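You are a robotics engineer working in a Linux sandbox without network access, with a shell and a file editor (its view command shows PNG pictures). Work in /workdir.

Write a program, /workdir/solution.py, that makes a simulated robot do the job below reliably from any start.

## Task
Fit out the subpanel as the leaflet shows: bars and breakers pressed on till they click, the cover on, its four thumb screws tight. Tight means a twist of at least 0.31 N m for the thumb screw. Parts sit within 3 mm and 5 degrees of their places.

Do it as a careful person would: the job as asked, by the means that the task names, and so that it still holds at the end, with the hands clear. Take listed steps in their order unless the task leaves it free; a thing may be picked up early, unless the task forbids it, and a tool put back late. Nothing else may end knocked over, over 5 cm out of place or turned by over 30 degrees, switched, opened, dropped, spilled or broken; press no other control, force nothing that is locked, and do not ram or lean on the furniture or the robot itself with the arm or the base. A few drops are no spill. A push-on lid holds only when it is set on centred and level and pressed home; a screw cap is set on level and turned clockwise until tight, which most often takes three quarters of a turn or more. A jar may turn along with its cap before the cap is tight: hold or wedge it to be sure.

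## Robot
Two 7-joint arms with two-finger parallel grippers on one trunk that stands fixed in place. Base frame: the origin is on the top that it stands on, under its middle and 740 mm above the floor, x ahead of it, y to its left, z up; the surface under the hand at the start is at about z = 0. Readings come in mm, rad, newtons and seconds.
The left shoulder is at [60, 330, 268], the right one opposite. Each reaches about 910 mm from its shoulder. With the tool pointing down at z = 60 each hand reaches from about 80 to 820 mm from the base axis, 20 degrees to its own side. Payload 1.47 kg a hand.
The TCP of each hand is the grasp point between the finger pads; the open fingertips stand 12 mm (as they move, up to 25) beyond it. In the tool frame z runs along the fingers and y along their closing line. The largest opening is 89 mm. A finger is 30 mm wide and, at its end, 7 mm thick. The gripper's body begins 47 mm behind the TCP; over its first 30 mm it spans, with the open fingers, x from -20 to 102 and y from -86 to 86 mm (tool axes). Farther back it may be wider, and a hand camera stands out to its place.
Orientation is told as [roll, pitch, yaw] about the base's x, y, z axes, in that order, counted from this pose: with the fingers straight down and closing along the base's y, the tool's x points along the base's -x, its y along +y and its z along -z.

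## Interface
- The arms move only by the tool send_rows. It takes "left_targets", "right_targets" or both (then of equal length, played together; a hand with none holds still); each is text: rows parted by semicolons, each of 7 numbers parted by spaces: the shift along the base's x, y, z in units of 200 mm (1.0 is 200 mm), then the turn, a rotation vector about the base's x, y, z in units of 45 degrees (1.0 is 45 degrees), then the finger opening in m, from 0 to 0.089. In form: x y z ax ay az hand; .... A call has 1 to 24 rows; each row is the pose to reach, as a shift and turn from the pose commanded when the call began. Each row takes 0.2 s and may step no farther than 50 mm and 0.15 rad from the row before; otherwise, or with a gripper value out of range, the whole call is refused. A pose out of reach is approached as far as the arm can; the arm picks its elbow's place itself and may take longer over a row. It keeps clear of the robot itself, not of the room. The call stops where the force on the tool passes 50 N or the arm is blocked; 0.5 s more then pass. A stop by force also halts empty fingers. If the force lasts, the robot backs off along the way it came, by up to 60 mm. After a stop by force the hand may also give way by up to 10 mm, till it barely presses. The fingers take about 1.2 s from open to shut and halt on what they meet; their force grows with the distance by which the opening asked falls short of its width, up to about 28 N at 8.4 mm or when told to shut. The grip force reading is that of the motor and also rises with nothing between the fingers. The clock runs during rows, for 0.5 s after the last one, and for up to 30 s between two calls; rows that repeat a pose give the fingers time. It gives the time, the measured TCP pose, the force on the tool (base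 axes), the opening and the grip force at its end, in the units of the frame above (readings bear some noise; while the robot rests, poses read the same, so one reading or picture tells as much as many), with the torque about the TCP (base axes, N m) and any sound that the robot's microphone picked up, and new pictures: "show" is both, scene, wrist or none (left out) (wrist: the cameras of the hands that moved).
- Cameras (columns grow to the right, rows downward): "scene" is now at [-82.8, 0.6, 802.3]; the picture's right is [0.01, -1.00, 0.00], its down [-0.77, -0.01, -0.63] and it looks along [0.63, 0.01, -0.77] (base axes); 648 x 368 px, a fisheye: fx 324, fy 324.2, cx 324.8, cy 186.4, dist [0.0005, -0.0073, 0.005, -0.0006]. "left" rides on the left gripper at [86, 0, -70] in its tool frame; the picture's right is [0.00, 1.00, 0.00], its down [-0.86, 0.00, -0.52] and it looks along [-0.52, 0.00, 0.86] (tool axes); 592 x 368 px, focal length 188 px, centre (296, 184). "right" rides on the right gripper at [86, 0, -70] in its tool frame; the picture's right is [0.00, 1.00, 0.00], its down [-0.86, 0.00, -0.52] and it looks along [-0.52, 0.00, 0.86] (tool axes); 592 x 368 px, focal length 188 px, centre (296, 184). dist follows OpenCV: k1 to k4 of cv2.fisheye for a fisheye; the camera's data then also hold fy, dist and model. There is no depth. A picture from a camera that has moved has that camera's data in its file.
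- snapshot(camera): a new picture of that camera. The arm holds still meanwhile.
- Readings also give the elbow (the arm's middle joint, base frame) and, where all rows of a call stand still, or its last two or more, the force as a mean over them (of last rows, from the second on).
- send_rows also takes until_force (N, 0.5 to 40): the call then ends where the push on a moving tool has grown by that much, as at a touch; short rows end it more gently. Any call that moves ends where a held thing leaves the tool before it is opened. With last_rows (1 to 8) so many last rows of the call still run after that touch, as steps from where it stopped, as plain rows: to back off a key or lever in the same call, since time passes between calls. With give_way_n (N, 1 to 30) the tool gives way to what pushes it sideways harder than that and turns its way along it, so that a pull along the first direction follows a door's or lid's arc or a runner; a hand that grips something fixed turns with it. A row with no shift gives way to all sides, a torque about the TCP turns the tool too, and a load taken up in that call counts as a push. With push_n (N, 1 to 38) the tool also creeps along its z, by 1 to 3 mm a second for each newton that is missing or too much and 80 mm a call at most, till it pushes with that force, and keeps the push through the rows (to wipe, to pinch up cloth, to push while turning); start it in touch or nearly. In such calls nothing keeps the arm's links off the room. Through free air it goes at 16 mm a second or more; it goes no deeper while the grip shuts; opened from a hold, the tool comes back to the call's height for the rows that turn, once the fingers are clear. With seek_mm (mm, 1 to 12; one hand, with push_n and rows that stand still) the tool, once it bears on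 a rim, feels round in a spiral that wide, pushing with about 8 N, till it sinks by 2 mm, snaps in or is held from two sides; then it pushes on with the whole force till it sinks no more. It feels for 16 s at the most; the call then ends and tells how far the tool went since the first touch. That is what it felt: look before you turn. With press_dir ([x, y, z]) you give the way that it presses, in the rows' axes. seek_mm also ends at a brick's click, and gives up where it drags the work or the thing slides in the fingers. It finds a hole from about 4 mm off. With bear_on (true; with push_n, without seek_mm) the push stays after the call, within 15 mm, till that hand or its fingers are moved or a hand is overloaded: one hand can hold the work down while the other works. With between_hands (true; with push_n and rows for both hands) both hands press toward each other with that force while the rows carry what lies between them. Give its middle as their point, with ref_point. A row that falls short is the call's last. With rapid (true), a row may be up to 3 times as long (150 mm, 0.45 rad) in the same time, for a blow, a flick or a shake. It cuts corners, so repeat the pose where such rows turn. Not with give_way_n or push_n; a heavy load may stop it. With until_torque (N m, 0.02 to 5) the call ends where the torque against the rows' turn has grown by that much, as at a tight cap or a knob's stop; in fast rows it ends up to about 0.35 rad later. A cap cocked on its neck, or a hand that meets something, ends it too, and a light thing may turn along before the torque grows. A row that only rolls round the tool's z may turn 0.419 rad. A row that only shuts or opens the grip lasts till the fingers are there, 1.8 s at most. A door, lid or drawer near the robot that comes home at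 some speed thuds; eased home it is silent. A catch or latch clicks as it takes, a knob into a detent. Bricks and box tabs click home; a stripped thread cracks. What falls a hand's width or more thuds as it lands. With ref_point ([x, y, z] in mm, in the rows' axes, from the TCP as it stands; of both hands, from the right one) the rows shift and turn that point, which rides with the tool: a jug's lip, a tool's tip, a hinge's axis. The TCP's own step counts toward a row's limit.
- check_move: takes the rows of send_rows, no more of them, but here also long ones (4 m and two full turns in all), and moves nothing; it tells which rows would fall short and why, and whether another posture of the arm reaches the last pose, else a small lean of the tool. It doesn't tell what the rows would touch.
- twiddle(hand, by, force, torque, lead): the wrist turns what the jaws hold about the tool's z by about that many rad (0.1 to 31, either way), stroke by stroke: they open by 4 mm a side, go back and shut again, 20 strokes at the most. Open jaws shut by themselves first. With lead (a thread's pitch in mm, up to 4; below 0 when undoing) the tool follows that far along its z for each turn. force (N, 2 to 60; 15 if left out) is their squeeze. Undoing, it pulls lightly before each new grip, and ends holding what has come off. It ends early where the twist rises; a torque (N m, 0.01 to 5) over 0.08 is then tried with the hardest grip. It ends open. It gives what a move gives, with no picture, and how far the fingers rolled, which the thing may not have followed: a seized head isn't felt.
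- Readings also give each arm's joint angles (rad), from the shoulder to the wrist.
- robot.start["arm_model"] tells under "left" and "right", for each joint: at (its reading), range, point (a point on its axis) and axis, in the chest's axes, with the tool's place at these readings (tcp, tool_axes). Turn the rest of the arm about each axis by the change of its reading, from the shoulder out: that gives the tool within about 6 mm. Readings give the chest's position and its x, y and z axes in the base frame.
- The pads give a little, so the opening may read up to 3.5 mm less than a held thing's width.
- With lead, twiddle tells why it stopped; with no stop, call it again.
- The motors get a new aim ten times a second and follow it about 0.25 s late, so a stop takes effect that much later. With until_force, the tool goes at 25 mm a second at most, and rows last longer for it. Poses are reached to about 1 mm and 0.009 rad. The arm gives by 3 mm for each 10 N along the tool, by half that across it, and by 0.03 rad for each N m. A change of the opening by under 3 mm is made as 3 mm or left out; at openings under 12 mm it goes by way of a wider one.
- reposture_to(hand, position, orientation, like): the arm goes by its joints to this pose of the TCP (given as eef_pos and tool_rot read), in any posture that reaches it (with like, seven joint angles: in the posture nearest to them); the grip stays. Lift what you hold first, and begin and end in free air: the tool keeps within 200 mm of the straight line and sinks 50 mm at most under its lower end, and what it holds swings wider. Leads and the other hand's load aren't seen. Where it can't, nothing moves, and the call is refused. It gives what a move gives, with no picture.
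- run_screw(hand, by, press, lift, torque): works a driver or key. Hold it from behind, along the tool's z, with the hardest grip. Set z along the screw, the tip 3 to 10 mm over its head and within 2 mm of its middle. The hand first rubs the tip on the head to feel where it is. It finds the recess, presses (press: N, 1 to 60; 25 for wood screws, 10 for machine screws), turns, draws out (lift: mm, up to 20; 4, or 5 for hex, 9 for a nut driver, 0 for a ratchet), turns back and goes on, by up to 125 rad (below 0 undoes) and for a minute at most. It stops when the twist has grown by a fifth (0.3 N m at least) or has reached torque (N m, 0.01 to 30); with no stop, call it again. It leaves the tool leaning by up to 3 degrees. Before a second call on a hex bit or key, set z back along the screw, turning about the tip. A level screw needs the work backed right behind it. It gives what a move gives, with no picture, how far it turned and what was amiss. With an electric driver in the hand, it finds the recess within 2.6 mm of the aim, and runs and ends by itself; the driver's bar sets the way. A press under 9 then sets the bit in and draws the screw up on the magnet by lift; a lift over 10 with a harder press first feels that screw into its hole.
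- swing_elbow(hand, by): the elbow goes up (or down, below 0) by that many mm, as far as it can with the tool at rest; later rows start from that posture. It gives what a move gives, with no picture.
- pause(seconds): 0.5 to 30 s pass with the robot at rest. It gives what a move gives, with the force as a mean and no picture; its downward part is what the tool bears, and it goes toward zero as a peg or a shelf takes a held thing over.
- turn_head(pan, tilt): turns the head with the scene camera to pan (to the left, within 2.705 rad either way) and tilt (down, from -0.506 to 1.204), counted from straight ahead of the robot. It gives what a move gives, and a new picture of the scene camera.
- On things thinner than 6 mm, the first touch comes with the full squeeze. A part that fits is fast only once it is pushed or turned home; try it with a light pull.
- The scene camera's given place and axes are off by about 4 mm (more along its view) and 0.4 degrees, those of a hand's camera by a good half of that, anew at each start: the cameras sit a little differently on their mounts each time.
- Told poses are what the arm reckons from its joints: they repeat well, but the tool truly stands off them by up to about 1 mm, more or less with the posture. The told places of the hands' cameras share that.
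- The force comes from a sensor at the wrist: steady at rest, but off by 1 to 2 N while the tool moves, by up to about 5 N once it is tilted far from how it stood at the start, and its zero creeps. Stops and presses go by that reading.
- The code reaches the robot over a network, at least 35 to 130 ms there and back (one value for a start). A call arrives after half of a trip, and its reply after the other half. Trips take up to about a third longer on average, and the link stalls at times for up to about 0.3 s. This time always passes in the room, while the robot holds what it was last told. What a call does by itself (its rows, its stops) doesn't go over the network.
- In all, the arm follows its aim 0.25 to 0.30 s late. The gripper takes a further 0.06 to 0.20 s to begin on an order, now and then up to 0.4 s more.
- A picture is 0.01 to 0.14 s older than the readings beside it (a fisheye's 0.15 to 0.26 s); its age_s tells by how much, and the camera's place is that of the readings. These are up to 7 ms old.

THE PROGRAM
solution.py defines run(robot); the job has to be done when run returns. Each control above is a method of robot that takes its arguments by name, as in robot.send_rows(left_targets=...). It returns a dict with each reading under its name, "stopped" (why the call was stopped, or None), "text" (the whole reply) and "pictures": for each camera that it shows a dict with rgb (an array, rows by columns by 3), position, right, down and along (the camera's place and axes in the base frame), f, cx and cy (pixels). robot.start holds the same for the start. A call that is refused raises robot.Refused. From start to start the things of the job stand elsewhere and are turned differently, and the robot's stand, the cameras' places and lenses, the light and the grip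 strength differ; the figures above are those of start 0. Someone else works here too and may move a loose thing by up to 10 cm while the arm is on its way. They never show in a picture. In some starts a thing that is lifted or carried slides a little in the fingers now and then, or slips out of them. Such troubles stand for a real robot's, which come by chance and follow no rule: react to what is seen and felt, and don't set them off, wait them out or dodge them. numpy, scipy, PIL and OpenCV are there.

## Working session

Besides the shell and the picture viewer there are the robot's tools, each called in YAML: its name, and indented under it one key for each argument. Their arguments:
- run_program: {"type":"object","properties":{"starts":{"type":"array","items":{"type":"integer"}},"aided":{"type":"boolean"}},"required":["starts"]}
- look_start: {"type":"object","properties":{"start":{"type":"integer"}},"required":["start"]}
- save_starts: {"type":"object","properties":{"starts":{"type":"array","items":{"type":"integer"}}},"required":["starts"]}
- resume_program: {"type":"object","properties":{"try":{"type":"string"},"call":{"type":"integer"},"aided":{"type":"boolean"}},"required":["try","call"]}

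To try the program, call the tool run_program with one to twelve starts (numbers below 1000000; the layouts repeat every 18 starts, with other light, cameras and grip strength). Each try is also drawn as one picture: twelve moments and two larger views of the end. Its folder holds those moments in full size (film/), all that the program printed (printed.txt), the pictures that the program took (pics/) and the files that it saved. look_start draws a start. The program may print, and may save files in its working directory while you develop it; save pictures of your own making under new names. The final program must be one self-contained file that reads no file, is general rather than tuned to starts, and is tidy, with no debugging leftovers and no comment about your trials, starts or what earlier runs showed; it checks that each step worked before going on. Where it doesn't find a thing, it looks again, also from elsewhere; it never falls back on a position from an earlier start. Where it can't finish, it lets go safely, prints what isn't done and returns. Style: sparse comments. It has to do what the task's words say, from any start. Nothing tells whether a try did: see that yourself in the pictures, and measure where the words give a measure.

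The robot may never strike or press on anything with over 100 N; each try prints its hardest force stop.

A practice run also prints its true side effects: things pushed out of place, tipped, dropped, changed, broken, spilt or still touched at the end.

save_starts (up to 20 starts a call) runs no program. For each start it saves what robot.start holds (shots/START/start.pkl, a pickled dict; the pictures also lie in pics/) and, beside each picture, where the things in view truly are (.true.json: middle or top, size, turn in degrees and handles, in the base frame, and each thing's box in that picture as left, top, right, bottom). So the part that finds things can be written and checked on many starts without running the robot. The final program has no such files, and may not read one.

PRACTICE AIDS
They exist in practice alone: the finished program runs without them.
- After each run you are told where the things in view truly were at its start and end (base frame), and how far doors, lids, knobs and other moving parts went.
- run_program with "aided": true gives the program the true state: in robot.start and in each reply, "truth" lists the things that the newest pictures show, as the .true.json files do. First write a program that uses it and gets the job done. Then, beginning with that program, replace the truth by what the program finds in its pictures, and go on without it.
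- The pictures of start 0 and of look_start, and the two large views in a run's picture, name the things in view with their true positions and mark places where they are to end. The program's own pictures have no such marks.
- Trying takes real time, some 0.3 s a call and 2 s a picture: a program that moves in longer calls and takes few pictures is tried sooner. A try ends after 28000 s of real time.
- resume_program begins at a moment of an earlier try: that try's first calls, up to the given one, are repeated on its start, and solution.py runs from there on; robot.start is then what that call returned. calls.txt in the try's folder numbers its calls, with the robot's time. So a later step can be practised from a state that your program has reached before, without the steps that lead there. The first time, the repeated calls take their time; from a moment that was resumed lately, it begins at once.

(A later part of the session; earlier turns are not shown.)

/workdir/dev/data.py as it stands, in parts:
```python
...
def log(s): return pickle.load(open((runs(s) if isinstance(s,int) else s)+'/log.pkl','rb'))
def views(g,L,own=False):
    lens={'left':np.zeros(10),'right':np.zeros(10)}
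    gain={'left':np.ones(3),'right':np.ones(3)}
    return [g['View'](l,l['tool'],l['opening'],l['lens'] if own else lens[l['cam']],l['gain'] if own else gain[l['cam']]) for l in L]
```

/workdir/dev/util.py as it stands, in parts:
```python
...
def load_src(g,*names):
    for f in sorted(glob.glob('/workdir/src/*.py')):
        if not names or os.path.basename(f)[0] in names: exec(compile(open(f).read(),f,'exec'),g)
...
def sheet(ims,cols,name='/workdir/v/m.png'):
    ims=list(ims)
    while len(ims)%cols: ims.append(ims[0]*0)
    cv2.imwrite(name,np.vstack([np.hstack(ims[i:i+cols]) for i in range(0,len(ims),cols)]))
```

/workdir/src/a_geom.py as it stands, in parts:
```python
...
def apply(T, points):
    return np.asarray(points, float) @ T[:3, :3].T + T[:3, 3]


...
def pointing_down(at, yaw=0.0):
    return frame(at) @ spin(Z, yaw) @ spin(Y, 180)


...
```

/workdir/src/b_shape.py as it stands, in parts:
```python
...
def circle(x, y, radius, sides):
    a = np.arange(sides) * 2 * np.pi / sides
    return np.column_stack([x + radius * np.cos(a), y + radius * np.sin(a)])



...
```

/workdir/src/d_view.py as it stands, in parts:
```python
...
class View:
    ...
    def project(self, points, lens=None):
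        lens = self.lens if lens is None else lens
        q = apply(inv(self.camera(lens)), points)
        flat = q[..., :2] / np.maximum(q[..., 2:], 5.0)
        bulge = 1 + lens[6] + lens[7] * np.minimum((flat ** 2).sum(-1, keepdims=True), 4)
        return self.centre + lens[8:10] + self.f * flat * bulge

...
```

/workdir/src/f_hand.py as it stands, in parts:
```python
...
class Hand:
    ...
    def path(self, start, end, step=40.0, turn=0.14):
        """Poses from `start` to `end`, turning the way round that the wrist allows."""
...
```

```bash
cd /workdir && cat src/e_find.py; cat dev/dbg.py dev/util.py dev/data.py dev/build.sh dev/mont.py
```

```text
# ---------------------------------------------------------------- finding things

def chroma(rgb):
    rgb = rgb + 8
    return np.log(rgb[..., 0] / rgb[..., 1]), np.log(rgb[..., 2] / rgb[..., 1]), rgb.mean(-1)


def tone(rgb, name):
    """How well colours fit a material, from 0 to 1."""
    red, blue, light = chroma(rgb)
    plain = ramp(red, -0.09, -0.02) * ramp(red, 0.35, 0.25) * ramp(blue, -0.24, -0.14) * ramp(blue, 0.25, 0.15)
    return {"plain": lambda: plain,
            "grey": lambda: plain * ramp(light, 80, 120) * ramp(red - blue, 0.27, 0.18),
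            "white": lambda: plain * ramp(light, 130, 180) * ramp(red - blue, 0.2, 0.1),
            "black": lambda: np.maximum(plain * ramp(light, 135, 90), ramp(light, 45, 30)),
            "wood": lambda: ramp(red, -0.04, 0.02) * ramp(red, 0.35, 0.25) * ramp(red - blue, 0.16, 0.26) * ramp(light, 60, 90),
            "mat": lambda: ramp(red, 0.0, -0.06) * ramp(blue, 0.0, -0.08),
            "red": lambda: ramp(red, 0.3, 0.6) * ramp(blue, -0.4, -0.28),
            "green": lambda: ramp(red, -0.22, -0.45) * ramp(blue, 0, -0.15),
            "blue": lambda: ramp(blue, 0.15, 0.35),
            "copper": lambda: ramp(red - blue, 0.2, 0.6)}[name]().astype(np.float32)


def shade(shape, T, views, solid, name):
    """How well one solid of a shape shows that material."""
    hull = shape.hulls[solid]
    points = apply(T, np.vstack([hull.mean(0) + k * (hull - hull.mean(0)) for k in (0.25, 0.5, 0.75)]))
    values = np.concatenate([tone(view.colours(points), name)[view.shows(points)] for view in views])
    return float(values.mean()) if len(values) else 0.0


class Plan:
    """A picture laid flat on one level, with the things already known blanked out."""

    def __init__(self, view, level, step, known=(), in_box=False):
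        self.step = step
        half = int(1.3 * (view.eye[2] - level) / step)
        grid = np.arange(-half, half + 1) * step
        self.points = np.dstack([*np.meshgrid(grid + view.eye[0], grid + view.eye[1]), np.full((len(grid),) * 2, level)])
        free = view.free.copy()
        for shape, T in known:
            for hull in [] if shape is BOARD else [shape.points] if shape is BOX and not in_box else shape.hulls:
                outline = view.project(apply(T, hull)).clip(-2000, 2000)
                cv2.fillConvexPoly(free, cv2.convexHull(np.round(outline).astype(np.int32)), 0)
        self.shown = view.shows(self.points).astype(np.float32)
        self.open = (view.at(free, view.project(self.points)) > 0) & (self.points[..., 0] > 320) & (self.points[..., 0] < 790)
        self.rgb = view.colours(self.points).astype(np.float32)

    def tones(self, *names):
        return np.dstack([tone(self.rgb, name) * self.shown for name in names])

    def mean(self, image, size):
        return cv2.blur(image, tuple(int(v / self.step / 2) * 2 + 1 for v in size), borderType=cv2.BORDER_CONSTANT)

    def ring(self, image, inner, outer):
        a, b = np.prod(inner), np.prod(outer)
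        return (self.mean(image, outer) * b - self.mean(image, inner) * a) / (b - a)

    def peaks(self, layers, measure, yaws, apart, least, most):
        """The best places and yaws for `measure`, which rates a pattern lying along x at each place."""
        n = len(layers)
        best, turned = np.zeros((n, n), np.float32), np.zeros((n, n))
        for yaw in yaws:
            turn = cv2.getRotationMatrix2D(((n - 1) / 2,) * 2, float(yaw), 1)
            score = measure(*cv2.split(cv2.warpAffine(layers, turn, (n, n))))
            score = cv2.warpAffine(score, turn, (n, n), flags=cv2.INTER_LINEAR | cv2.WARP_INVERSE_MAP)
            turned[score > best] = yaw
            best = np.maximum(best, score)
        best *= self.open
        found = []
        while len(found) < most and best.max() > least:
            row, column = np.unravel_index(best.argmax(), best.shape)
            found.append((float(best[row, column]), self.points[row, column], turned[row, column]))
            cv2.circle(best, (int(column), int(row)), int(apart / self.step), 0, -1)
        return found


def best_fit(shape, guesses, views, span, dofs, reaches=(4, 3, 2, 1.5, 1.5), others=(), keep=3, hold=0.05):
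    rough = sorted((align(shape, T, views, span, others) for T in guesses), key=lambda f: -f.evidence)
    fine = [fit(shape, f.pose, views, dofs, reaches, others, hold=hold) for f in rough[:keep]]
    return max(fine, key=lambda f: f.evidence, default=Fit(np.eye(4), 0.0, 0.0))


def balance(view, box):
    """Sets a camera's colour gains so that the box's posts come out grey."""
    posts = apply(box, [(x + a, y + b, BOX_TOP) for x, y in SCREW_HOLES for a in (-8, 8) for b in (-8, 8)])
    grey = np.median(view.colours(posts[view.shows(posts)]), 0)
    view.gain *= grey.mean() / grey


def find_box(view):
    """Looks for the dark slot block in its grey tray; the box's x points away from the copper stabs."""
    plan = Plan(view, 15, 3)
    red, blue, light = chroma(plan.rgb)
    layers = np.dstack([ramp(light, 100, 60), ramp(np.hypot(red, blue), 0.35, 0.2)]) * plan.shown[..., None]

    def measure(dark, dull):
        return plan.mean(dark, (70, 250)) - plan.ring(dark, (95, 275), (170, 300)) + plan.mean(dull, (190, 320)) - 1
    marks = plan.peaks(layers.astype(np.float32), measure, range(0, 180, 4), 100, 0.05, 3)
    guesses = [frame(at * [1, 1, 0]) @ spin(Z, yaw + more) for _, at, yaw in marks for more in range(-8, 9, 2)]
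    found = best_fit(BOX, guesses, [view], 36, "xyc")
    if found.match < 0.5:
        return None
    stabs = np.array([(x, (n - 4.5) * SLOT_PITCH + y, 18) for n in range(10) for x in (-29, -25, -21) for y in (-2, 0, 2)])
    return max((found.pose, found.pose @ spin(Z, 180)), key=lambda T: tone(view.colours(apply(T, stabs)), "copper").sum())


def find_cover(views, known):
    guesses = []
    for view in views:
        plan = Plan(view, 20, 3, known)

        def measure(grey):
            return (plan.ring(grey, (60, 270), (190, 320)) - 0.5 * plan.mean(grey, (36, 240))
                    - plan.ring(grey, (215, 345), (250, 380)))
        guesses += [frame(at) @ spin(Z, yaw) for _, at, yaw in plan.peaks(plan.tones("grey"), measure, range(0, 180, 3), 40, 0.2, 2)]
    found = best_fit(COVER, guesses, views, 15, "xyzabc", (10, 8, 6, 4, 3, 2, 1.5), known)
    return found.pose if found.match > 0.5 else None


def find_board(views, known):
    """The board, with its x toward the row of screw holes."""
    guesses = []
    for view in views:
        plan = Plan(view, BOARD_TOP, 3)

        def measure(wood, black):
            return plan.mean(wood + 0.7 * black, 2 * BOARD_HALF) - plan.ring(wood, 2 * BOARD_HALF + 8, 2 * BOARD_HALF + 45)
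        for _, at, yaw in plan.peaks(plan.tones("wood", "black"), measure, range(-45, 46, 3), 20, 0.3, 3):
            guesses.append(frame(at * [1, 1, 0]) @ spin(Z, yaw))
    found = best_fit(BOARD, guesses, views, 20, "xyc", (8, 6, 4, 3, 2, 1.5), known)
    return found.pose if found.match > 0.45 else None


def seeds(kind, view, known):
    """Places in a picture where a part of this kind may be: (score, point on the line of sight, yaw)."""
    if kind == "screw":
        plan = Plan(view, 22, 2, known)

        def measure(black):
            return plan.mean(black, (16, 16)) - 0.8 * plan.ring(black, (36, 36), (50, 50))
        return plan.peaks(plan.tones("black"), measure, [0], 22, 0.25, 8)
    if kind in BAR_PLACES:
        plan = Plan(view, 22, 2, known)
        vivid = 2 * plan.rgb - plan.rgb.mean(2, keepdims=True)
        metal = (1 - plan.tones("mat", "wood").max(2)) * ramp(plan.rgb.mean(2), 35, 60)

        def measure(*layers):
            image, metal, free = np.dstack(layers[:3]), layers[3], cv2.erode(layers[4], np.ones((3, 3)))
            gx, gy = (np.linalg.norm(cv2.Sobel(image, -1, *order), axis=2) for order in ((1, 0), (0, 1)))
            side = cv2.dilate(plan.mean(ramp(gy - 1.5 * gx, 15, 120) * free, (80, 2)), np.ones((3, 1)))
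            end = cv2.dilate(plan.mean(ramp(gx - gy, 15, 120) * free, (2, 10)), np.ones((1, 9)))
            sides = np.minimum(np.roll(side, 4, 0), np.roll(side, -4, 0))
            ends = np.roll(end, 22, 1) + np.roll(end, -22, 1)
            return sides * (0.3 + 0.35 * ends) * (0.2 + 0.8 * plan.mean(metal * free, (84, 10)))
        layers = np.dstack([vivid, metal, plan.open]).astype(np.float32)
        return plan.peaks(layers, measure, range(0, 180, 4), 25, 0.08, 4)
    plan = Plan(view, 68, 2, known)
    wide = 2 * SHAPES[kind].hulls[2][:, 1].max()

    def measure(colour, black):
        return (plan.mean(colour, (44, wide)) - plan.ring(colour, (56, wide + 12), (76, wide + 32))
                + 0.3 * plan.ring(black, (46, wide), (72, wide)) * (plan.mean(colour, (44, wide)) > 0.2))
    return plan.peaks(plan.tones(kind, "black"), measure, range(0, 180, 15), 30, 0.25, 5)


def rests_at(kind, view, point, yaw, levels, usual):
    """Resting poses of a part that would show at this point of a picture: the usual ones, or all of them."""
    shape, ray, level = SHAPES[kind], point - view.eye, np.eye(4)
    around = [spin(Z, yaw + a) for a in range(0, 360, 15)]
    if kind in BAR_PLACES:
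        along = spin(Z, yaw)[:3, 0]
        poses = [shift(z=z) @ axes((0, 0, 0), along, Z) for z in levels]
        for rise in (-0.6, -0.4, -0.2, 0.2, 0.4, 0.6):
            y = unit(along + rise * ray / ray[2])
            poses.append(resting(shape, axes((0, 0, 0), y, Z - y * y[2])))
    elif kind == "screw":
        turns = [level, spin(Y, 180)] + [a @ spin(Y, tilt) for a in around[::3] for tilt in (56, 90)]
        poses = [shift(z=z) @ resting(shape, turn) for turn in turns for z in levels]
        poses += [shift(z=z - SHANK) for z in levels if z > SHANK]
    else:
        rests = [level] if usual else [spin(X, 90), spin(X, -90), spin(Y, 90), spin(Y, -90)]
        poses = [shift(z=z) @ resting(shape, a @ rest) for a in around for rest in rests for z in levels]
    middle = shape.hulls[2 if kind in COLOURS else 0].mean(0)
    return [frame(view.eye + ray * (apply(T, middle)[2] - view.eye[2]) / ray[2] - apply(T, middle)) @ T for T in poses]


def settle(kind, poses, views, span, others):
    """The best of these poses after fitting; the part is taken to tilt otherwise only where the pictures insist."""
    shape = SHAPES[kind]
    if kind in BAR_PLACES:
        found = best_fit(BARE_BAR, poses, views, span, "xyzcu", others=others, keep=4)
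        middle = shape.middle(np.eye(4))
        rolls = [found.pose @ about(np.eye(4), middle, spin(Y, roll)) for roll in (0, 90, 180, 270)]
        found = max((fit(shape, T, views, "xyzabc", (2, 2, 1.5, 1.5), others) for T in rolls), key=lambda f: f.evidence)
        return found
    found = best_fit(shape, poses, views, span, "xyzc", others=others, keep=5, hold=(0.05, 0.05, 6 if kind == "screw" else 1, 0.05))
    if found.match < 0.3:
        return found
    tilted = fit(shape, found.pose, views, "xyzabc", (3, 2, 1.5, 1.5), others)
    return tilted if tilted.match > found.match + (0.06 if kind == "screw" else 0.02) else found


def plausible(kind, found, views, others):
    shape = SHAPES[kind]
    points = apply(found.pose, shape.points)
    core = apply(found.pose, shape.hulls[0].mean(0) + 0.6 * (shape.hulls[0] - shape.hulls[0].mean(0)))
    if found.match < (0.42 if kind == "screw" else 0.5) or not -5 < points[:, 2].min() < 90:
        return False
    if any(other.holds(apply(inv(T), core), -1).mean() > 0.2 for other, T in others):
        return False
    if kind in BAR_PLACES:
        copper, wood, mat = (shade(shape, found.pose, views, 0, name) for name in ("copper", "wood", "mat"))
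        return wood + mat < 0.65 and (copper > 0.35) == (kind == "copper")
    if kind == "screw":
        return shade(shape, found.pose, views, 0, "black") > 0.5
    return shade(shape, found.pose, views, 2, kind) > 0.12 and shade(shape, found.pose, views, 1, "black") > 0.25


def find_parts(kind, count, views, known, levels_at):
    """Up to `count` poses of loose parts of this kind."""
    shape, found = SHAPES[kind], []
    marks = sorted(((*seed, view) for view in views for seed in seeds(kind, view, known)), key=lambda seed: -seed[0])
    for usual, (_, point, yaw, view) in itertools.product((True, False)[:1 + (kind in COLOURS)], marks[:6 + 4 * count]):
        sure = [f.pose for f in found if f.match > 0.58]
        if len(sure) >= count:
            break
        if any(shape.hides(apply(inv(T), view.eye), apply(inv(T), [2 * point - view.eye]), 4)[0] for T in sure):
            continue
        near = sorted((v for v in views if v.shows(point)), key=lambda v: norm(v.eye - point))[:3]
        others = [(other, T) for other, T in known if norm((T[:3, 3] - point)[:2]) < 100 + abs(other.points).max()]
        best = settle(kind, rests_at(kind, view, point, yaw, levels_at(point), usual), near, 9 if kind == "screw" else 16, others)
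        if plausible(kind, best, near, others):
            rivals = [f for f in found if norm(shape.middle(f.pose) - shape.middle(best.pose)) < 22]
            if all(f.match < best.match for f in rivals):
                found = [f for f in found if all(f is not rival for rival in rivals)] + [best]
    return [f.pose for f in sorted(found, key=lambda f: -f.match)[:count]]


import pickle as _pk, time as _time
_LOG = []
_TAG = ['']
def _look2(self):
    picture = self.call("snapshot", camera=self.name)["pictures"][self.name]
    v = View(picture, self.pose, self.opening, self.lens, self.gain)
    v.n = len(_LOG)
    import sys
    who = '<'.join(sys._getframe(k).f_code.co_name for k in (1, 2))
    _LOG.append(dict(picture, tool=self.pose, opening=self.opening, cam=self.name, lens=self.lens.copy(), gain=self.gain.copy(), tag=_TAG[0] or who, truth=self.shared.get('truth'), clock=self.shared['clock'], joints=self.shared[self.name + '_joint angles'], elbow=self.shared[self.name + '_elbow']))
    return v
Hand.look = _look2
def _dump(): _pk.dump(_LOG, open('log.pkl', 'wb'))
np.set_printoptions(precision=2, suppress=True, linewidth=200)
def say(h, tag=''):
    extra = [l for l in h.shared['text'].splitlines() if not l.startswith(('clock', 'left_', 'right_', 'chest', 'head', 'truth', 'pictures', 'left joints', 'right joints', 'stops so'))]
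    lean, yaw = lean_and_yaw(h.pose)
    print('%.0f' % h.shared['clock'], tag, h.name[0], h.at, (lean[:2] / DEG).round(1), 'yaw %.1f' % yaw, 'F', h.force, 'T', h.torque, 'op', h.opening, [e[:(38 if e.startswith('stopped in row') else 300)] for e in extra])
import pickle,sys,glob,os
import numpy as np,cv2
np.set_printoptions(precision=2,suppress=True,linewidth=170)
def load_src(g,*names):
    for f in sorted(glob.glob('/workdir/src/*.py')):
        if not names or os.path.basename(f)[0] in names: exec(compile(open(f).read(),f,'exec'),g)
def draw(g,view,items,sc=3,crop=None,gamma=.7,pad=25):
    im=cv2.resize(view.rgb[...,::-1],None,fx=sc,fy=sc,interpolation=cv2.INTER_CUBIC);im=(255*(im/255.)**gamma).astype(np.uint8)
    allp=[]
    for k,(sh,T) in enumerate(items):
        idx=sh.seen(g['apply'](g['inv'](T),view.eye));P=g['apply'](T,sh.rows[idx,:3]);uv=view.project(P);ok=view.shows(P)
        for p,o in zip(uv,ok):
            if o: cv2.circle(im,tuple(int(v) for v in ((p+.5)*sc-.5)*8),int(7 if sc<4 else 11),[(0,255,255),(255,0,255),(255,255,0),(0,255,0)][k%4],-1,cv2.LINE_AA,3)
        allp.append(uv)
    if crop:
        c=view.project(items[0][1][:3,3]) if len(crop)==2 else crop[2:]
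        w,h=crop[:2];x=int(np.clip(c[0]-w/2,0,592-w));y=int(np.clip(c[1]-h/2,0,368-h))
        im=im[int(y*sc):int(y*sc)+int(h*sc),int(x*sc):int(x*sc)+int(w*sc)]
    return im
def sheet(ims,cols,name='/workdir/v/m.png'):
    ims=list(ims)
    while len(ims)%cols: ims.append(ims[0]*0)
    cv2.imwrite(name,np.vstack([np.hstack(ims[i:i+cols]) for i in range(0,len(ims),cols)]))
import sys; sys.path.insert(0,'/workdir/dev')
from util import *
def runs(s): return f'/workdir/runs/00{8 if s in (0,1,2,3,4,5,6,8) else 9}_start{s}'
BOXY={0:-120,1:-120,2:-120,3:-20,4:-20,5:-120,6:-120,7:-70,8:-120,9:-20,10:-120,11:-20,12:-20,13:80,14:-70,15:-120,16:-120,17:-70}
def log(s): return pickle.load(open((runs(s) if isinstance(s,int) else s)+'/log.pkl','rb'))
def views(g,L,own=False):
    lens={'left':np.zeros(10),'right':np.zeros(10)}
    gain={'left':np.ones(3),'right':np.ones(3)}
    return [g['View'](l,l['tool'],l['opening'],l['lens'] if own else lens[l['cam']],l['gain'] if own else gain[l['cam']]) for l in L]
#!/bin/bash
# build.sh [extra dev files]
cd /workdir; cat src/*.py "$@" > solution.py; python3 -m py_compile solution.py
import sys,pickle,cv2,numpy as np
# usage: mont.py run idxs scale cols
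L=pickle.load(open(sys.argv[1]+'/log.pkl','rb'))
idx=eval(sys.argv[2]) if sys.argv[2]!='all' else range(len(L))
sc=float(sys.argv[3]); cols=int(sys.argv[4])
ims=[]
for i in idx:
    im=cv2.resize(L[i]['rgb'][:368,:592,::-1],None,fx=sc,fy=sc,interpolation=cv2.INTER_CUBIC)
    cv2.putText(im,f"{i} {L[i].get('tag','')}",(5,im.shape[0]-8),0,0.6,(0,255,255),2); ims.append(im)
while len(ims)%cols: ims.append(ims[0]*0)
cv2.imwrite('v/m.png',np.vstack([np.hstack(ims[i:i+cols]) for i in range(0,len(ims),cols)]))
```

```bash
cd /workdir && cat dev/t2.py dev/t3.py dev/t4.py dev/c1.py dev/c4.py dev/c5.py; python3 dev/mont.py runs/010_start0 all 1.0 2; ls runs; cat shots/0/pics/000_scene.true.json | head -c 3500
```

```text
def run(robot):
    try: run2(robot)
    finally: _dump()
def press(h, top=42, tag=''):
    out = unit((h.at - h.shoulder) * [1, 1, 0]); h.heard = ''; f0 = h.force
    for i in range(14):
        f = h.force - f0
        d = min(6, (top + 1 - f[2]) * .6)
        s = h.slide(-d * (Z + .27 * out) + .2 * f * [1, 1, 0]); say(h, tag)
        if s or 'snap' in h.heard or h.force[2] - f0[2] > top - 1: break
def run2(robot):
    sh = dict(robot.start); L, R = Hand(robot, 'left', sh), Hand(robot, 'right', sh)
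    L.lens[:] = [-0.04,-0.55,-4.72,-0.25*DEG,-0.29*DEG,0.18*DEG,.004,-.0006,0,0]
    box = shift(497.6, -119.7, 0)
    L.go(pointing_down((450, 330, 300), 90))
    vs = []
    for yaw, x, y, z, lean in ((0, 30, 0, 200, 0), (-90, 0, -40, 200, 0), (-90, 0, 0, 130, 0), (-180, -30, 0, 200, 0), (-180, 10, 0, 150, 20)):
        R.go(box @ pointing_down((x, y, z), yaw) @ spin(Y, -lean)); vs.append(R.look())
    for shape, reaches in ((BOX_MARKS, (10, 8, 6, 4, 3)), (BOX, (3, 2, 1.5, 1.5))):
        rb, m = fit(shape, box, vs, 'xyc', reaches, lens=R.lens); print(rb[:3, 3], m, R.lens / LENS_DOUBT)
    R.go(pointing_down((450, -480, 300), -90))
    G = pointing_down((653.3, 144.9, 18 + 26.5), 90)
    L.go(shift(0, 0, 100) @ G, 30); L.go(G, within=.4); L.grip(0); rel = inv(shift(653.3, 144.9, 18)) @ L.pose; L.slide((0, 0, 80))
    G = box @ shift(74, -45, BAR_SEAT) @ rel
    L.go(shift(0, 0, 65) @ G); L.go(shift(0, 0, 10) @ G, within=.3); say(L, 'hover'); print(G[:3, 3]); L.slide((0, 0, -12), 1, until_force=4); say(L, 'touch')
    L.grip(19); L.slide((0, 0, 20)); L.grip(3); L.slide((0, 0, -14), 1.5, until_force=4); say(L, 'touch'); press(L, tag='bar'); L.slide((0, 0, 90)); L.look()
    L.go(pointing_down((450, 330, 250), 90), 60)
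    c = shift(501, -486, 18) @ spin(Z, 84)
    vs = []
    for p, yaw in (((500, -486, 260), -90), ((480, -486, 240), -180)):
        R.go(pointing_down(p, yaw)); vs.append(R.look())
    c, m = fit(COVER, c, vs, 'xyzabc', (6, 4, 3, 2, 1.5)); print('cover', c[:3, 3], rotvec(c) / DEG, m)
    for name, y, gap in (('mid', 0, 1.0), ('leg', 38, 2)):
        rel = pointing_down((HANDLE[0], y, COVER_THICK + gap + 25.2), -90) @ spin(Z, 180 if y else 0)
        rel = pointing_down((HANDLE[0], y, COVER_THICK + gap + 25.2), -90)
        G = c @ rel
        if R.strain(G) > 1: G = G @ spin(Z, 180)
        rel = inv(c) @ G
        R.go(shift(0, 0, 60) @ G, 36); R.go(G, within=.5); say(R, name); R.grip(0); say(R, 'shut'); R.look()
        for i in range(3):
            R.slide((0, 0, 15), 5); R.rest(); say(R, 'up'); v = R.look()
            T, m = fit(COVER, R.pose @ inv(rel), [v], 'xyzabc', (10, 8, 6, 4, 3, 2, 1.5)); print('  in hand', (inv(rel) - inv(R.pose) @ T)[:3, 3], rotvec(rel @ inv(R.pose) @ T) / DEG, m)
        R.go(shift(0, 0, 1) @ G, step=6); R.grip(36); R.slide((0, 0, 150)); v = R.look()
        c, m = fit(COVER, c, [v], 'xyc', (6, 4, 3, 2, 1.5)); print('cover', c[:3, 3], rotvec(c) / DEG, m)

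def run(robot):
    try: run2(robot)
    finally: _dump()
def run2(robot):
    sh = dict(robot.start); L, R = Hand(robot, 'left', sh), Hand(robot, 'right', sh)
    for h in (L, R):
        pass
    for h in (R, L): h.unwind()
    R.go(pointing_down((500, -300, 330), -180)); _TAG[0] = 'over'; R.look()
    R.go(pointing_down((420, -500, 330), -180))
    L.go(pointing_down((520, 200, 330), 180)); L.look()
    P = np.array([t['centre'] for t in sh['truth'] if 'breaker' in t['name']])
    bx, by = P[:, :2].mean(0) + [46, 3]
    box = shift(bx - 13, by - 329, 0)
    _TAG[0] = 'cal'
    for yaw, x, y, z, lean in ((180, -30, 0, 200, 0), (180, 10, 0, 150, 20), (90, 0, 40, 200, 0), (90, 0, 0, 130, 0), (0, 30, 0, 200, 0)):
        L.go(box @ pointing_down((x, y, z), yaw) @ spin(Y, -lean)); L.look()
    _TAG[0] = 'parts'
    for p, yaw in (((620, by - 60, 190), 90), ((590, by - 110, 190), 180), ((590, by + 130, 190), 180), ((450, by, 200), 180)):
        L.go(pointing_down(p, yaw)); L.look()
    _TAG[0] = 'leaf'
    L.go(pointing_down((400, by - 240, 240), 180)); L.look()

def run(robot):
    try: run2(robot)
    finally: _dump()
def run2(robot):
    sh = dict(robot.start); L, R = Hand(robot, 'left', sh), Hand(robot, 'right', sh)
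    for h in (R, L): h.unwind()
    L.go(pointing_down((520, 60, 340), 270) @ spin(Y, -55)); print(np.array(sh['left_joint angles']) / DEG, L.posture(L.pose))
    for yaw, op in ((-90, 89), (-90, 44), (-90, 12), (-180, 12)):
        R.go(pointing_down((520, -140 - 60 * (yaw == -180), 230), yaw), op); R.grip(op); L.look()
    R.go(pointing_down((520, -300, 150), -180)); L.look()
    R.unwind(); L.unwind()
    for yaw, lean, p in ((90, 65, (560, 420, 70)), (270, 65, (560, 480, 120)), (90, -25, (560, 420, 70)), (40, 65, (480, 420, 70)), (130, 65, (600, 420, 70)), (180, 45, (600, 420, 110))):
        G = pointing_down(p, yaw) @ spin(Y, lean)
        print(yaw, lean, G[:3, 2], 'pred', *[np.round(a) for a in L.posture(G)], L.strain(G))
        G = shift(z=100) @ G
        base = L.pose
        text = ";".join(" ".join(f"{v:.6f}" for v in (*(P[:3, 3] - base[:3, 3]) / 200, *rotvec(P @ inv(base)) / (45 * DEG), .03)) for P in L.path(base, G)[1::2][:24])
        print(robot.check_move(left_targets=text)['text'][:400])
        try:
            L.go(G, 30); L.go(shift(z=-100) @ G); print('   got', (np.array(sh['left_joint angles']) / DEG).round(), sh['left_elbow']); L.slide((0, 0, 100))
        except Trouble as e: print(e); L.unwind()
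    print(robot.check_move(left_targets="3 0 0 0 0 0 0.03")['text'][:600])
import sys,time; sys.path.insert(0,'/workdir/dev')
from data import *
load_src(globals())
out={}
for s in range(18):
    L=log(s); V=views(globals(),L); vs=[v for v,l in zip(V,L) if l['tag']=='cal']; lens=vs[0].lens; t=time.time()
    box=shift(498+5,BOXY[s]-5,0)
    for shape,reaches in ((BOX_MARKS,(10,8,6,4,3)),(BOX,(3,2,1.5,1.5))):
        box,m=fit(shape,box,vs,'xyc',reaches,lens=lens)
    out[s]=(lens.copy(),box)
    g=[]
    for v in V[1:]:
        P=apply(box,[(x+dx,y+dy,BOX_TOP) for x,y in SCREW_HOLES for dx in(-8,8) for dy in (-8,8)]); P=P[v.shows(P)]
        if len(P)>3: c=np.median(v.at(v.img,v.project(P)),0); g.append(np.r_[c.mean(),np.log(c[0]/c[1])*100,np.log(c[2]/c[1])*100])
    g=np.array(g)
    print(s,box[:2,3],'%.2f'%heading(box[:3,0]),'%.2f'%m,(lens/LENS_DOUBT).round(1),'%.1fs'%(time.time()-t),g.mean(0).round(),g.std(0).round())
pickle.dump(out,open('v/cal.pkl','wb'))
import sys,time; sys.path.insert(0,'/workdir/dev')
from data import *
load_src(globals())
cal=pickle.load(open('v/cal.pkl','rb'))
_bf=best_fit; last=[]
def best_fit(*a,**k):
    f=_bf(*a,**k); last.append('%.2f'%f.match); return f
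for s in range(18):
    L=log(s); V=views(globals(),L); t=time.time(); last.clear(); o=[]
    for v in V[:2]:
        b=find_box(v); o.append(None if b is None else np.r_[b[:2,3]-[498,BOXY[s]],heading(b[:3,0])].round(1))
    V[1].lens[:],box=cal[s]
    c=find_cover(V[:1],[(BOX,box)]); tc=[t for t in L[0]['truth'] if 'cover' in t['name']][0]
    o.append(None if c is None else np.r_[apply(c,(0,0,20))-tc['centre'],wrap(heading(c[:3,1])-tc['yaw'],180),angle(c[:3,2],Z)-tc['tilt']].round(1))
    bo=find_board([V[1]]+V[8:10],[(BOX,box)]); gr=[t for t in L[1]['truth'] if 'double' in t['name']][0]; tb=frame((*gr['centre'][:2],0))@spin(Z,gr['yaw']-90)@shift(110,-87,0)
    o.append(None if bo is None else np.r_[bo[:2,3]-tb[:2,3],heading(bo[:3,0])-heading(tb[:3,0])].round(1))
    print(s,*o,*last,'%.1fs'%(time.time()-t))
import sys,time; sys.path.insert(0,'/workdir/dev')
from data import *
load_src(globals())
cal=pickle.load(open('v/cal.pkl','rb'))
_pl=plausible; M={}
def plausible(k,f,v,o):
    r=_pl(k,f,v,o); M[id(f.pose)]=(f.match,f.pose); 
    if VERB: print('   ',k,f.pose[:3,3].round(),'tilt %.0f'%angle(f.pose[:3,2],Z),'%.2f %.0f'%(f.match,f.evidence),r,['%.2f'%shade(SHAPES[k],f.pose,v,0,t) for t in (['black'] if k=='screw' else ['copper','wood','mat'])])
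    return r
def mid(k,T): p=SHAPES[k].points; return apply(T,(p.min(0)+p.max(0))/2)
VERB=len(sys.argv)>2
OUT={}
for s in eval(sys.argv[1]):
    L=log(s); V=views(globals(),L); t=time.time(); V[1].lens[:],box=cal[s]; balance(V[2],box)
    vs=V[7:11]; known=[(BOX,box)]; tr={}
    for l in L:
        for x in l['truth']: tr[tuple(x['centre'])]=x
    o=[]; parts=[]
    for k,n in (('green',1),('red',3),('blue',3),('white',2),('screw',4),('copper',1),('silver',1)):
        if k=='screw': board=find_board(vs,known); known=known+[(BOARD,board)]
        P=find_parts(k,n,vs,known,lambda p:[0,18]); known=known+[(SHAPES[k],T) for T in P]; parts+=[(k,T) for T in P]
        if len(P)<n: o.append(f'MISS {k} {n-len(P)}')
        ms=[]
        for T in P:
            c=mid(k,T); x=min(tr.values(),key=lambda x:norm(x['centre']-c)); e=norm(x['centre']-c); ti=angle(T[:3,2],Z)
            if e>3 or abs(ti-x['tilt'])>4 or (k in COLOURS and T[0,0]<0): o.append(f"{k}{c.round()} e{e:.0f} tilt{ti:.0f}/{x['tilt']} {M[id(T)][0]:.2f}")
            ms.append(M[id(T)][0])
        if ms: o.append('%s%.2f'%(k[:2],min(ms)))
    OUT[s]=(box,board,parts)
    print(s,*o,'%.0fs'%(time.time()-t))
if len(OUT)>10: pickle.dump(OUT,open('v/parts.pkl','wb'))
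002_start1
003_start0
004_start0
005_start0
006_start0
007_start0
008_start0
008_start1
008_start2
008_start3
008_start4
008_start5
008_start6
008_start7
008_start8
009_start10
009_start11
009_start12
009_start13
009_start14
009_start15
009_start16
009_start17
009_start7
009_start9
010_start0
{"time_s": 0.0, "things": [{"name": "dead front cover", "centre": [501.0, -486.0, 38.0], "size": [330.0, 200.0, 40.0], "yaw": -6.0, "tilt": 0, "foot_top_z": [18.0, 58.0], "handles": [[494.0, -548.0, 51.0], [508.0, -424.0, 51.0]], "box": [440, 160, 513, 249]}, {"name": "double breaker", "centre": [401.0, 296.0, 51.0], "size": [50.0, 74.0, 65.0], "yaw": 90.0, "tilt": 0, "foot_top_z": [18.0, 83.0], "box": [211, 209, 235, 238]}, {"name": "plug-on breaker", "centre": [517.0, 101.0, 51.0], "size": [25.0, 74.0, 65.0], "yaw": 90.0, "tilt": 0, "foot_top_z": [18.0, 83.0], "box": [287, 179, 297, 205]}, {"name": "plug-on breaker", "centre": [516.0, 317.0, 51.0], "size": [25.0, 74.0, 65.0], "yaw": 90.0, "tilt": 0, "foot_top_z": [18.0, 83.0], "box": [216, 179, 231, 205]}, {"name": "plug-on breaker", "centre": [402.0, 100.0, 51.0], "size": [25.0, 74.0, 65.0], "yaw": 90.0, "tilt": 0, "foot_top_z": [18.0, 83.0], "box": [285, 209, 296, 239]}, {"name": "plug-on breaker", "centre": [516.0, 155.0, 51.0], "size": [25.0, 74.0, 65.0], "yaw": 90.0, "tilt": 0, "foot_top_z": [18.0, 83.0], "box": [269, 179, 280, 205]}, {"name": "plug-on breaker", "centre": [401.0, 163.0, 51.0], "size": [25.0, 74.0, 65.0], "yaw": 90.0, "tilt": 0, "foot_top_z": [18.0, 83.0], "box": [261, 209, 274, 239]}, {"name": "plug-on breaker", "centre": [516.0, 263.0, 51.0], "size": [25.0, 74.0, 65.0], "yaw": 90.0, "tilt": 0, "foot_top_z": [18.0, 83.0], "box": [233, 179, 247, 205]}, {"name": "plug-on breaker", "centre": [516.0, 209.0, 51.0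], "size": [25.0, 74.0, 65.0], "yaw": 90.0, "tilt": 0, "foot_top_z": [18.0, 83.0], "box": [251, 179, 263, 205]}, {"name": "plug-on breaker", "centre": [401.0, 226.0, 51.0], "size": [25.0, 74.0, 65.0], "yaw": 90.0, "tilt": 0, "foot_top_z": [18.0, 83.0], "box": [239, 209, 253, 239]}, {"name": "neutral bar", "centre": [678.0, 320.0, 23.0], "size": [92.0, 12.0, 12.0], "yaw": 43.0, "tilt": 27, "foot_top_z": [0.0, 46.0]}, {"name": "ground bar", "centre": [653.0, 145.0, 24.0], "size": [92.0, 12.0, 12.0], "yaw": 90.0, "tilt": 0, "foot_top_z": [18.0, 30.0], "box": [269, 160, 296, 165]}, {"name": "thumb screw", "centre": [602.0, 119.0, 21.0], "size": [25.0, 25.0, 28.0], "yaw": 90.0, "tilt": 0, "foot_top_z": [7.0, 36.0]}, {"name": "thumb screw", "centre": [668.0, 63.0, 14.0], "size": [25.0, 25.0, 28.0], "yaw": -50.0, "tilt": 0, "foot_top_z": [0.0, 29.0]}, {"name": "thumb screw", "centre": [601.0, 239.0, 21.0], "size": [25.0, 25.0, 28.0], "yaw": 90.0, "tilt": 0, "foot_top_z": [7.0, 36.0]}, {"name": "thumb screw", "centre": [687.0, 238.0, 9.0], "size": [25.0, 25.0, 28.0], "yaw": 52.0, "tilt": 56, "foot_top_z": [-13.0, 32.0]}]}
```

View /workdir/v/m.png

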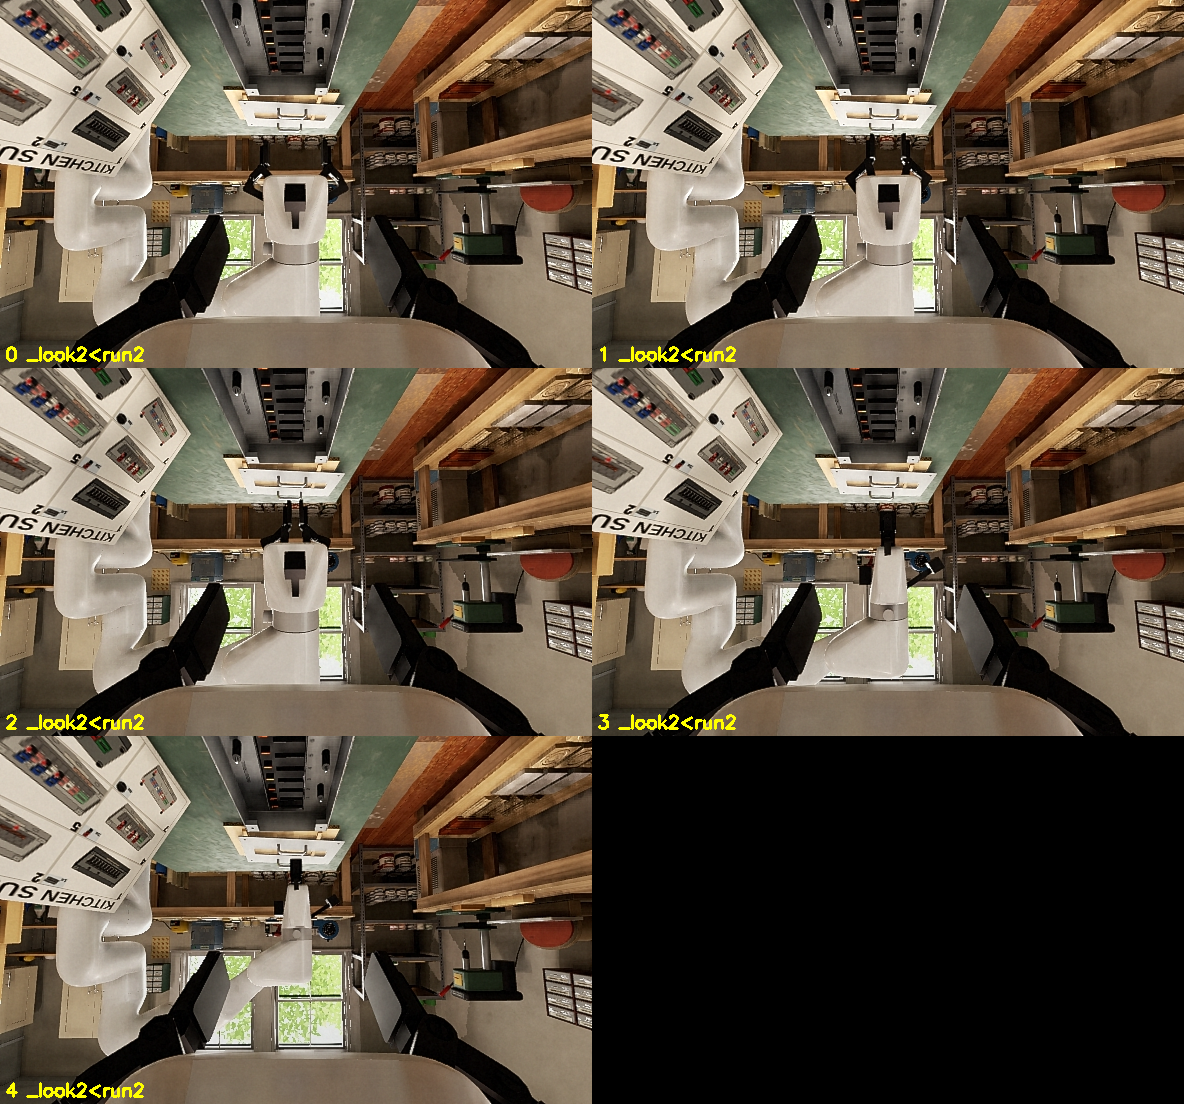

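View /workdir/start0/pics/000_scene.png

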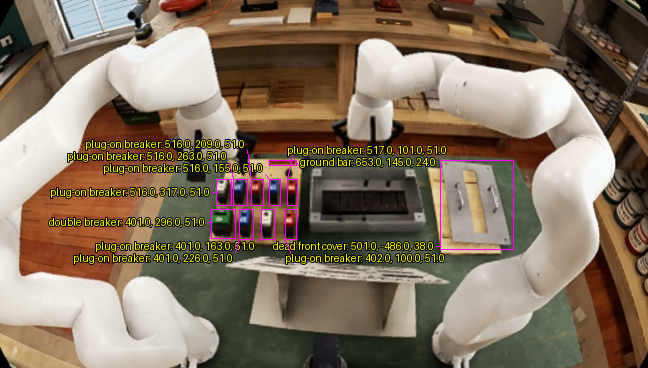

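```bash
cd /workdir && cat > dev/g1.py <<'E'
import sys; sys.path.insert(0,'/workdir/dev')
from data import *
load_src(globals())
cal=pickle.load(open('v/cal.pkl','rb'))
L=log('runs/010_start0'); V=views(globals(),L); V[0].lens[:]=cal[0][0]
poses=[((520,-140,230),-90,89),((520,-140,230),-90,44),((520,-140,230),-90,12),((520,-200,230),-180,12)]
ims=[]
for v,(p,yaw,op) in zip(V,poses):
    T=pointing_down(p,yaw); sc=5
    im=cv2.resize(v.rgb[...,::-1],None,fx=sc,fy=sc,interpolation=cv2.INTER_CUBIC);im=(255*(im/255.)**.6).astype(np.uint8)
    # grid in the plane facing the camera
    ax=1 if yaw==-90 else 0
    for a in range(-120,121,20):
        for z in range(-200,41,20):
            q=np.zeros(3); q[ax]=a; q[2]=z
            u=(v.project(apply(T,q))+.5)*sc-.5
            cv2.circle(im,tuple(int(x) for x in u),4 if (a==0 or z==0) else 2,(0,0,255) if (a==0 or z==0) else (0,255,255),-1)
            if a==120: cv2.putText(im,str(z),(int(u[0])+4,int(u[1])),0,.45,(255,255,0),1)
    c=(v.project(apply(T,(0,0,-70)))*sc).astype(int)
    ims.append(im[c[1]-330:c[1]+370,c[0]-350:c[0]+350][::-1,::-1].copy())
sheet(ims,2)
E
python3 dev/g1.py
```

```text
(no output)
```

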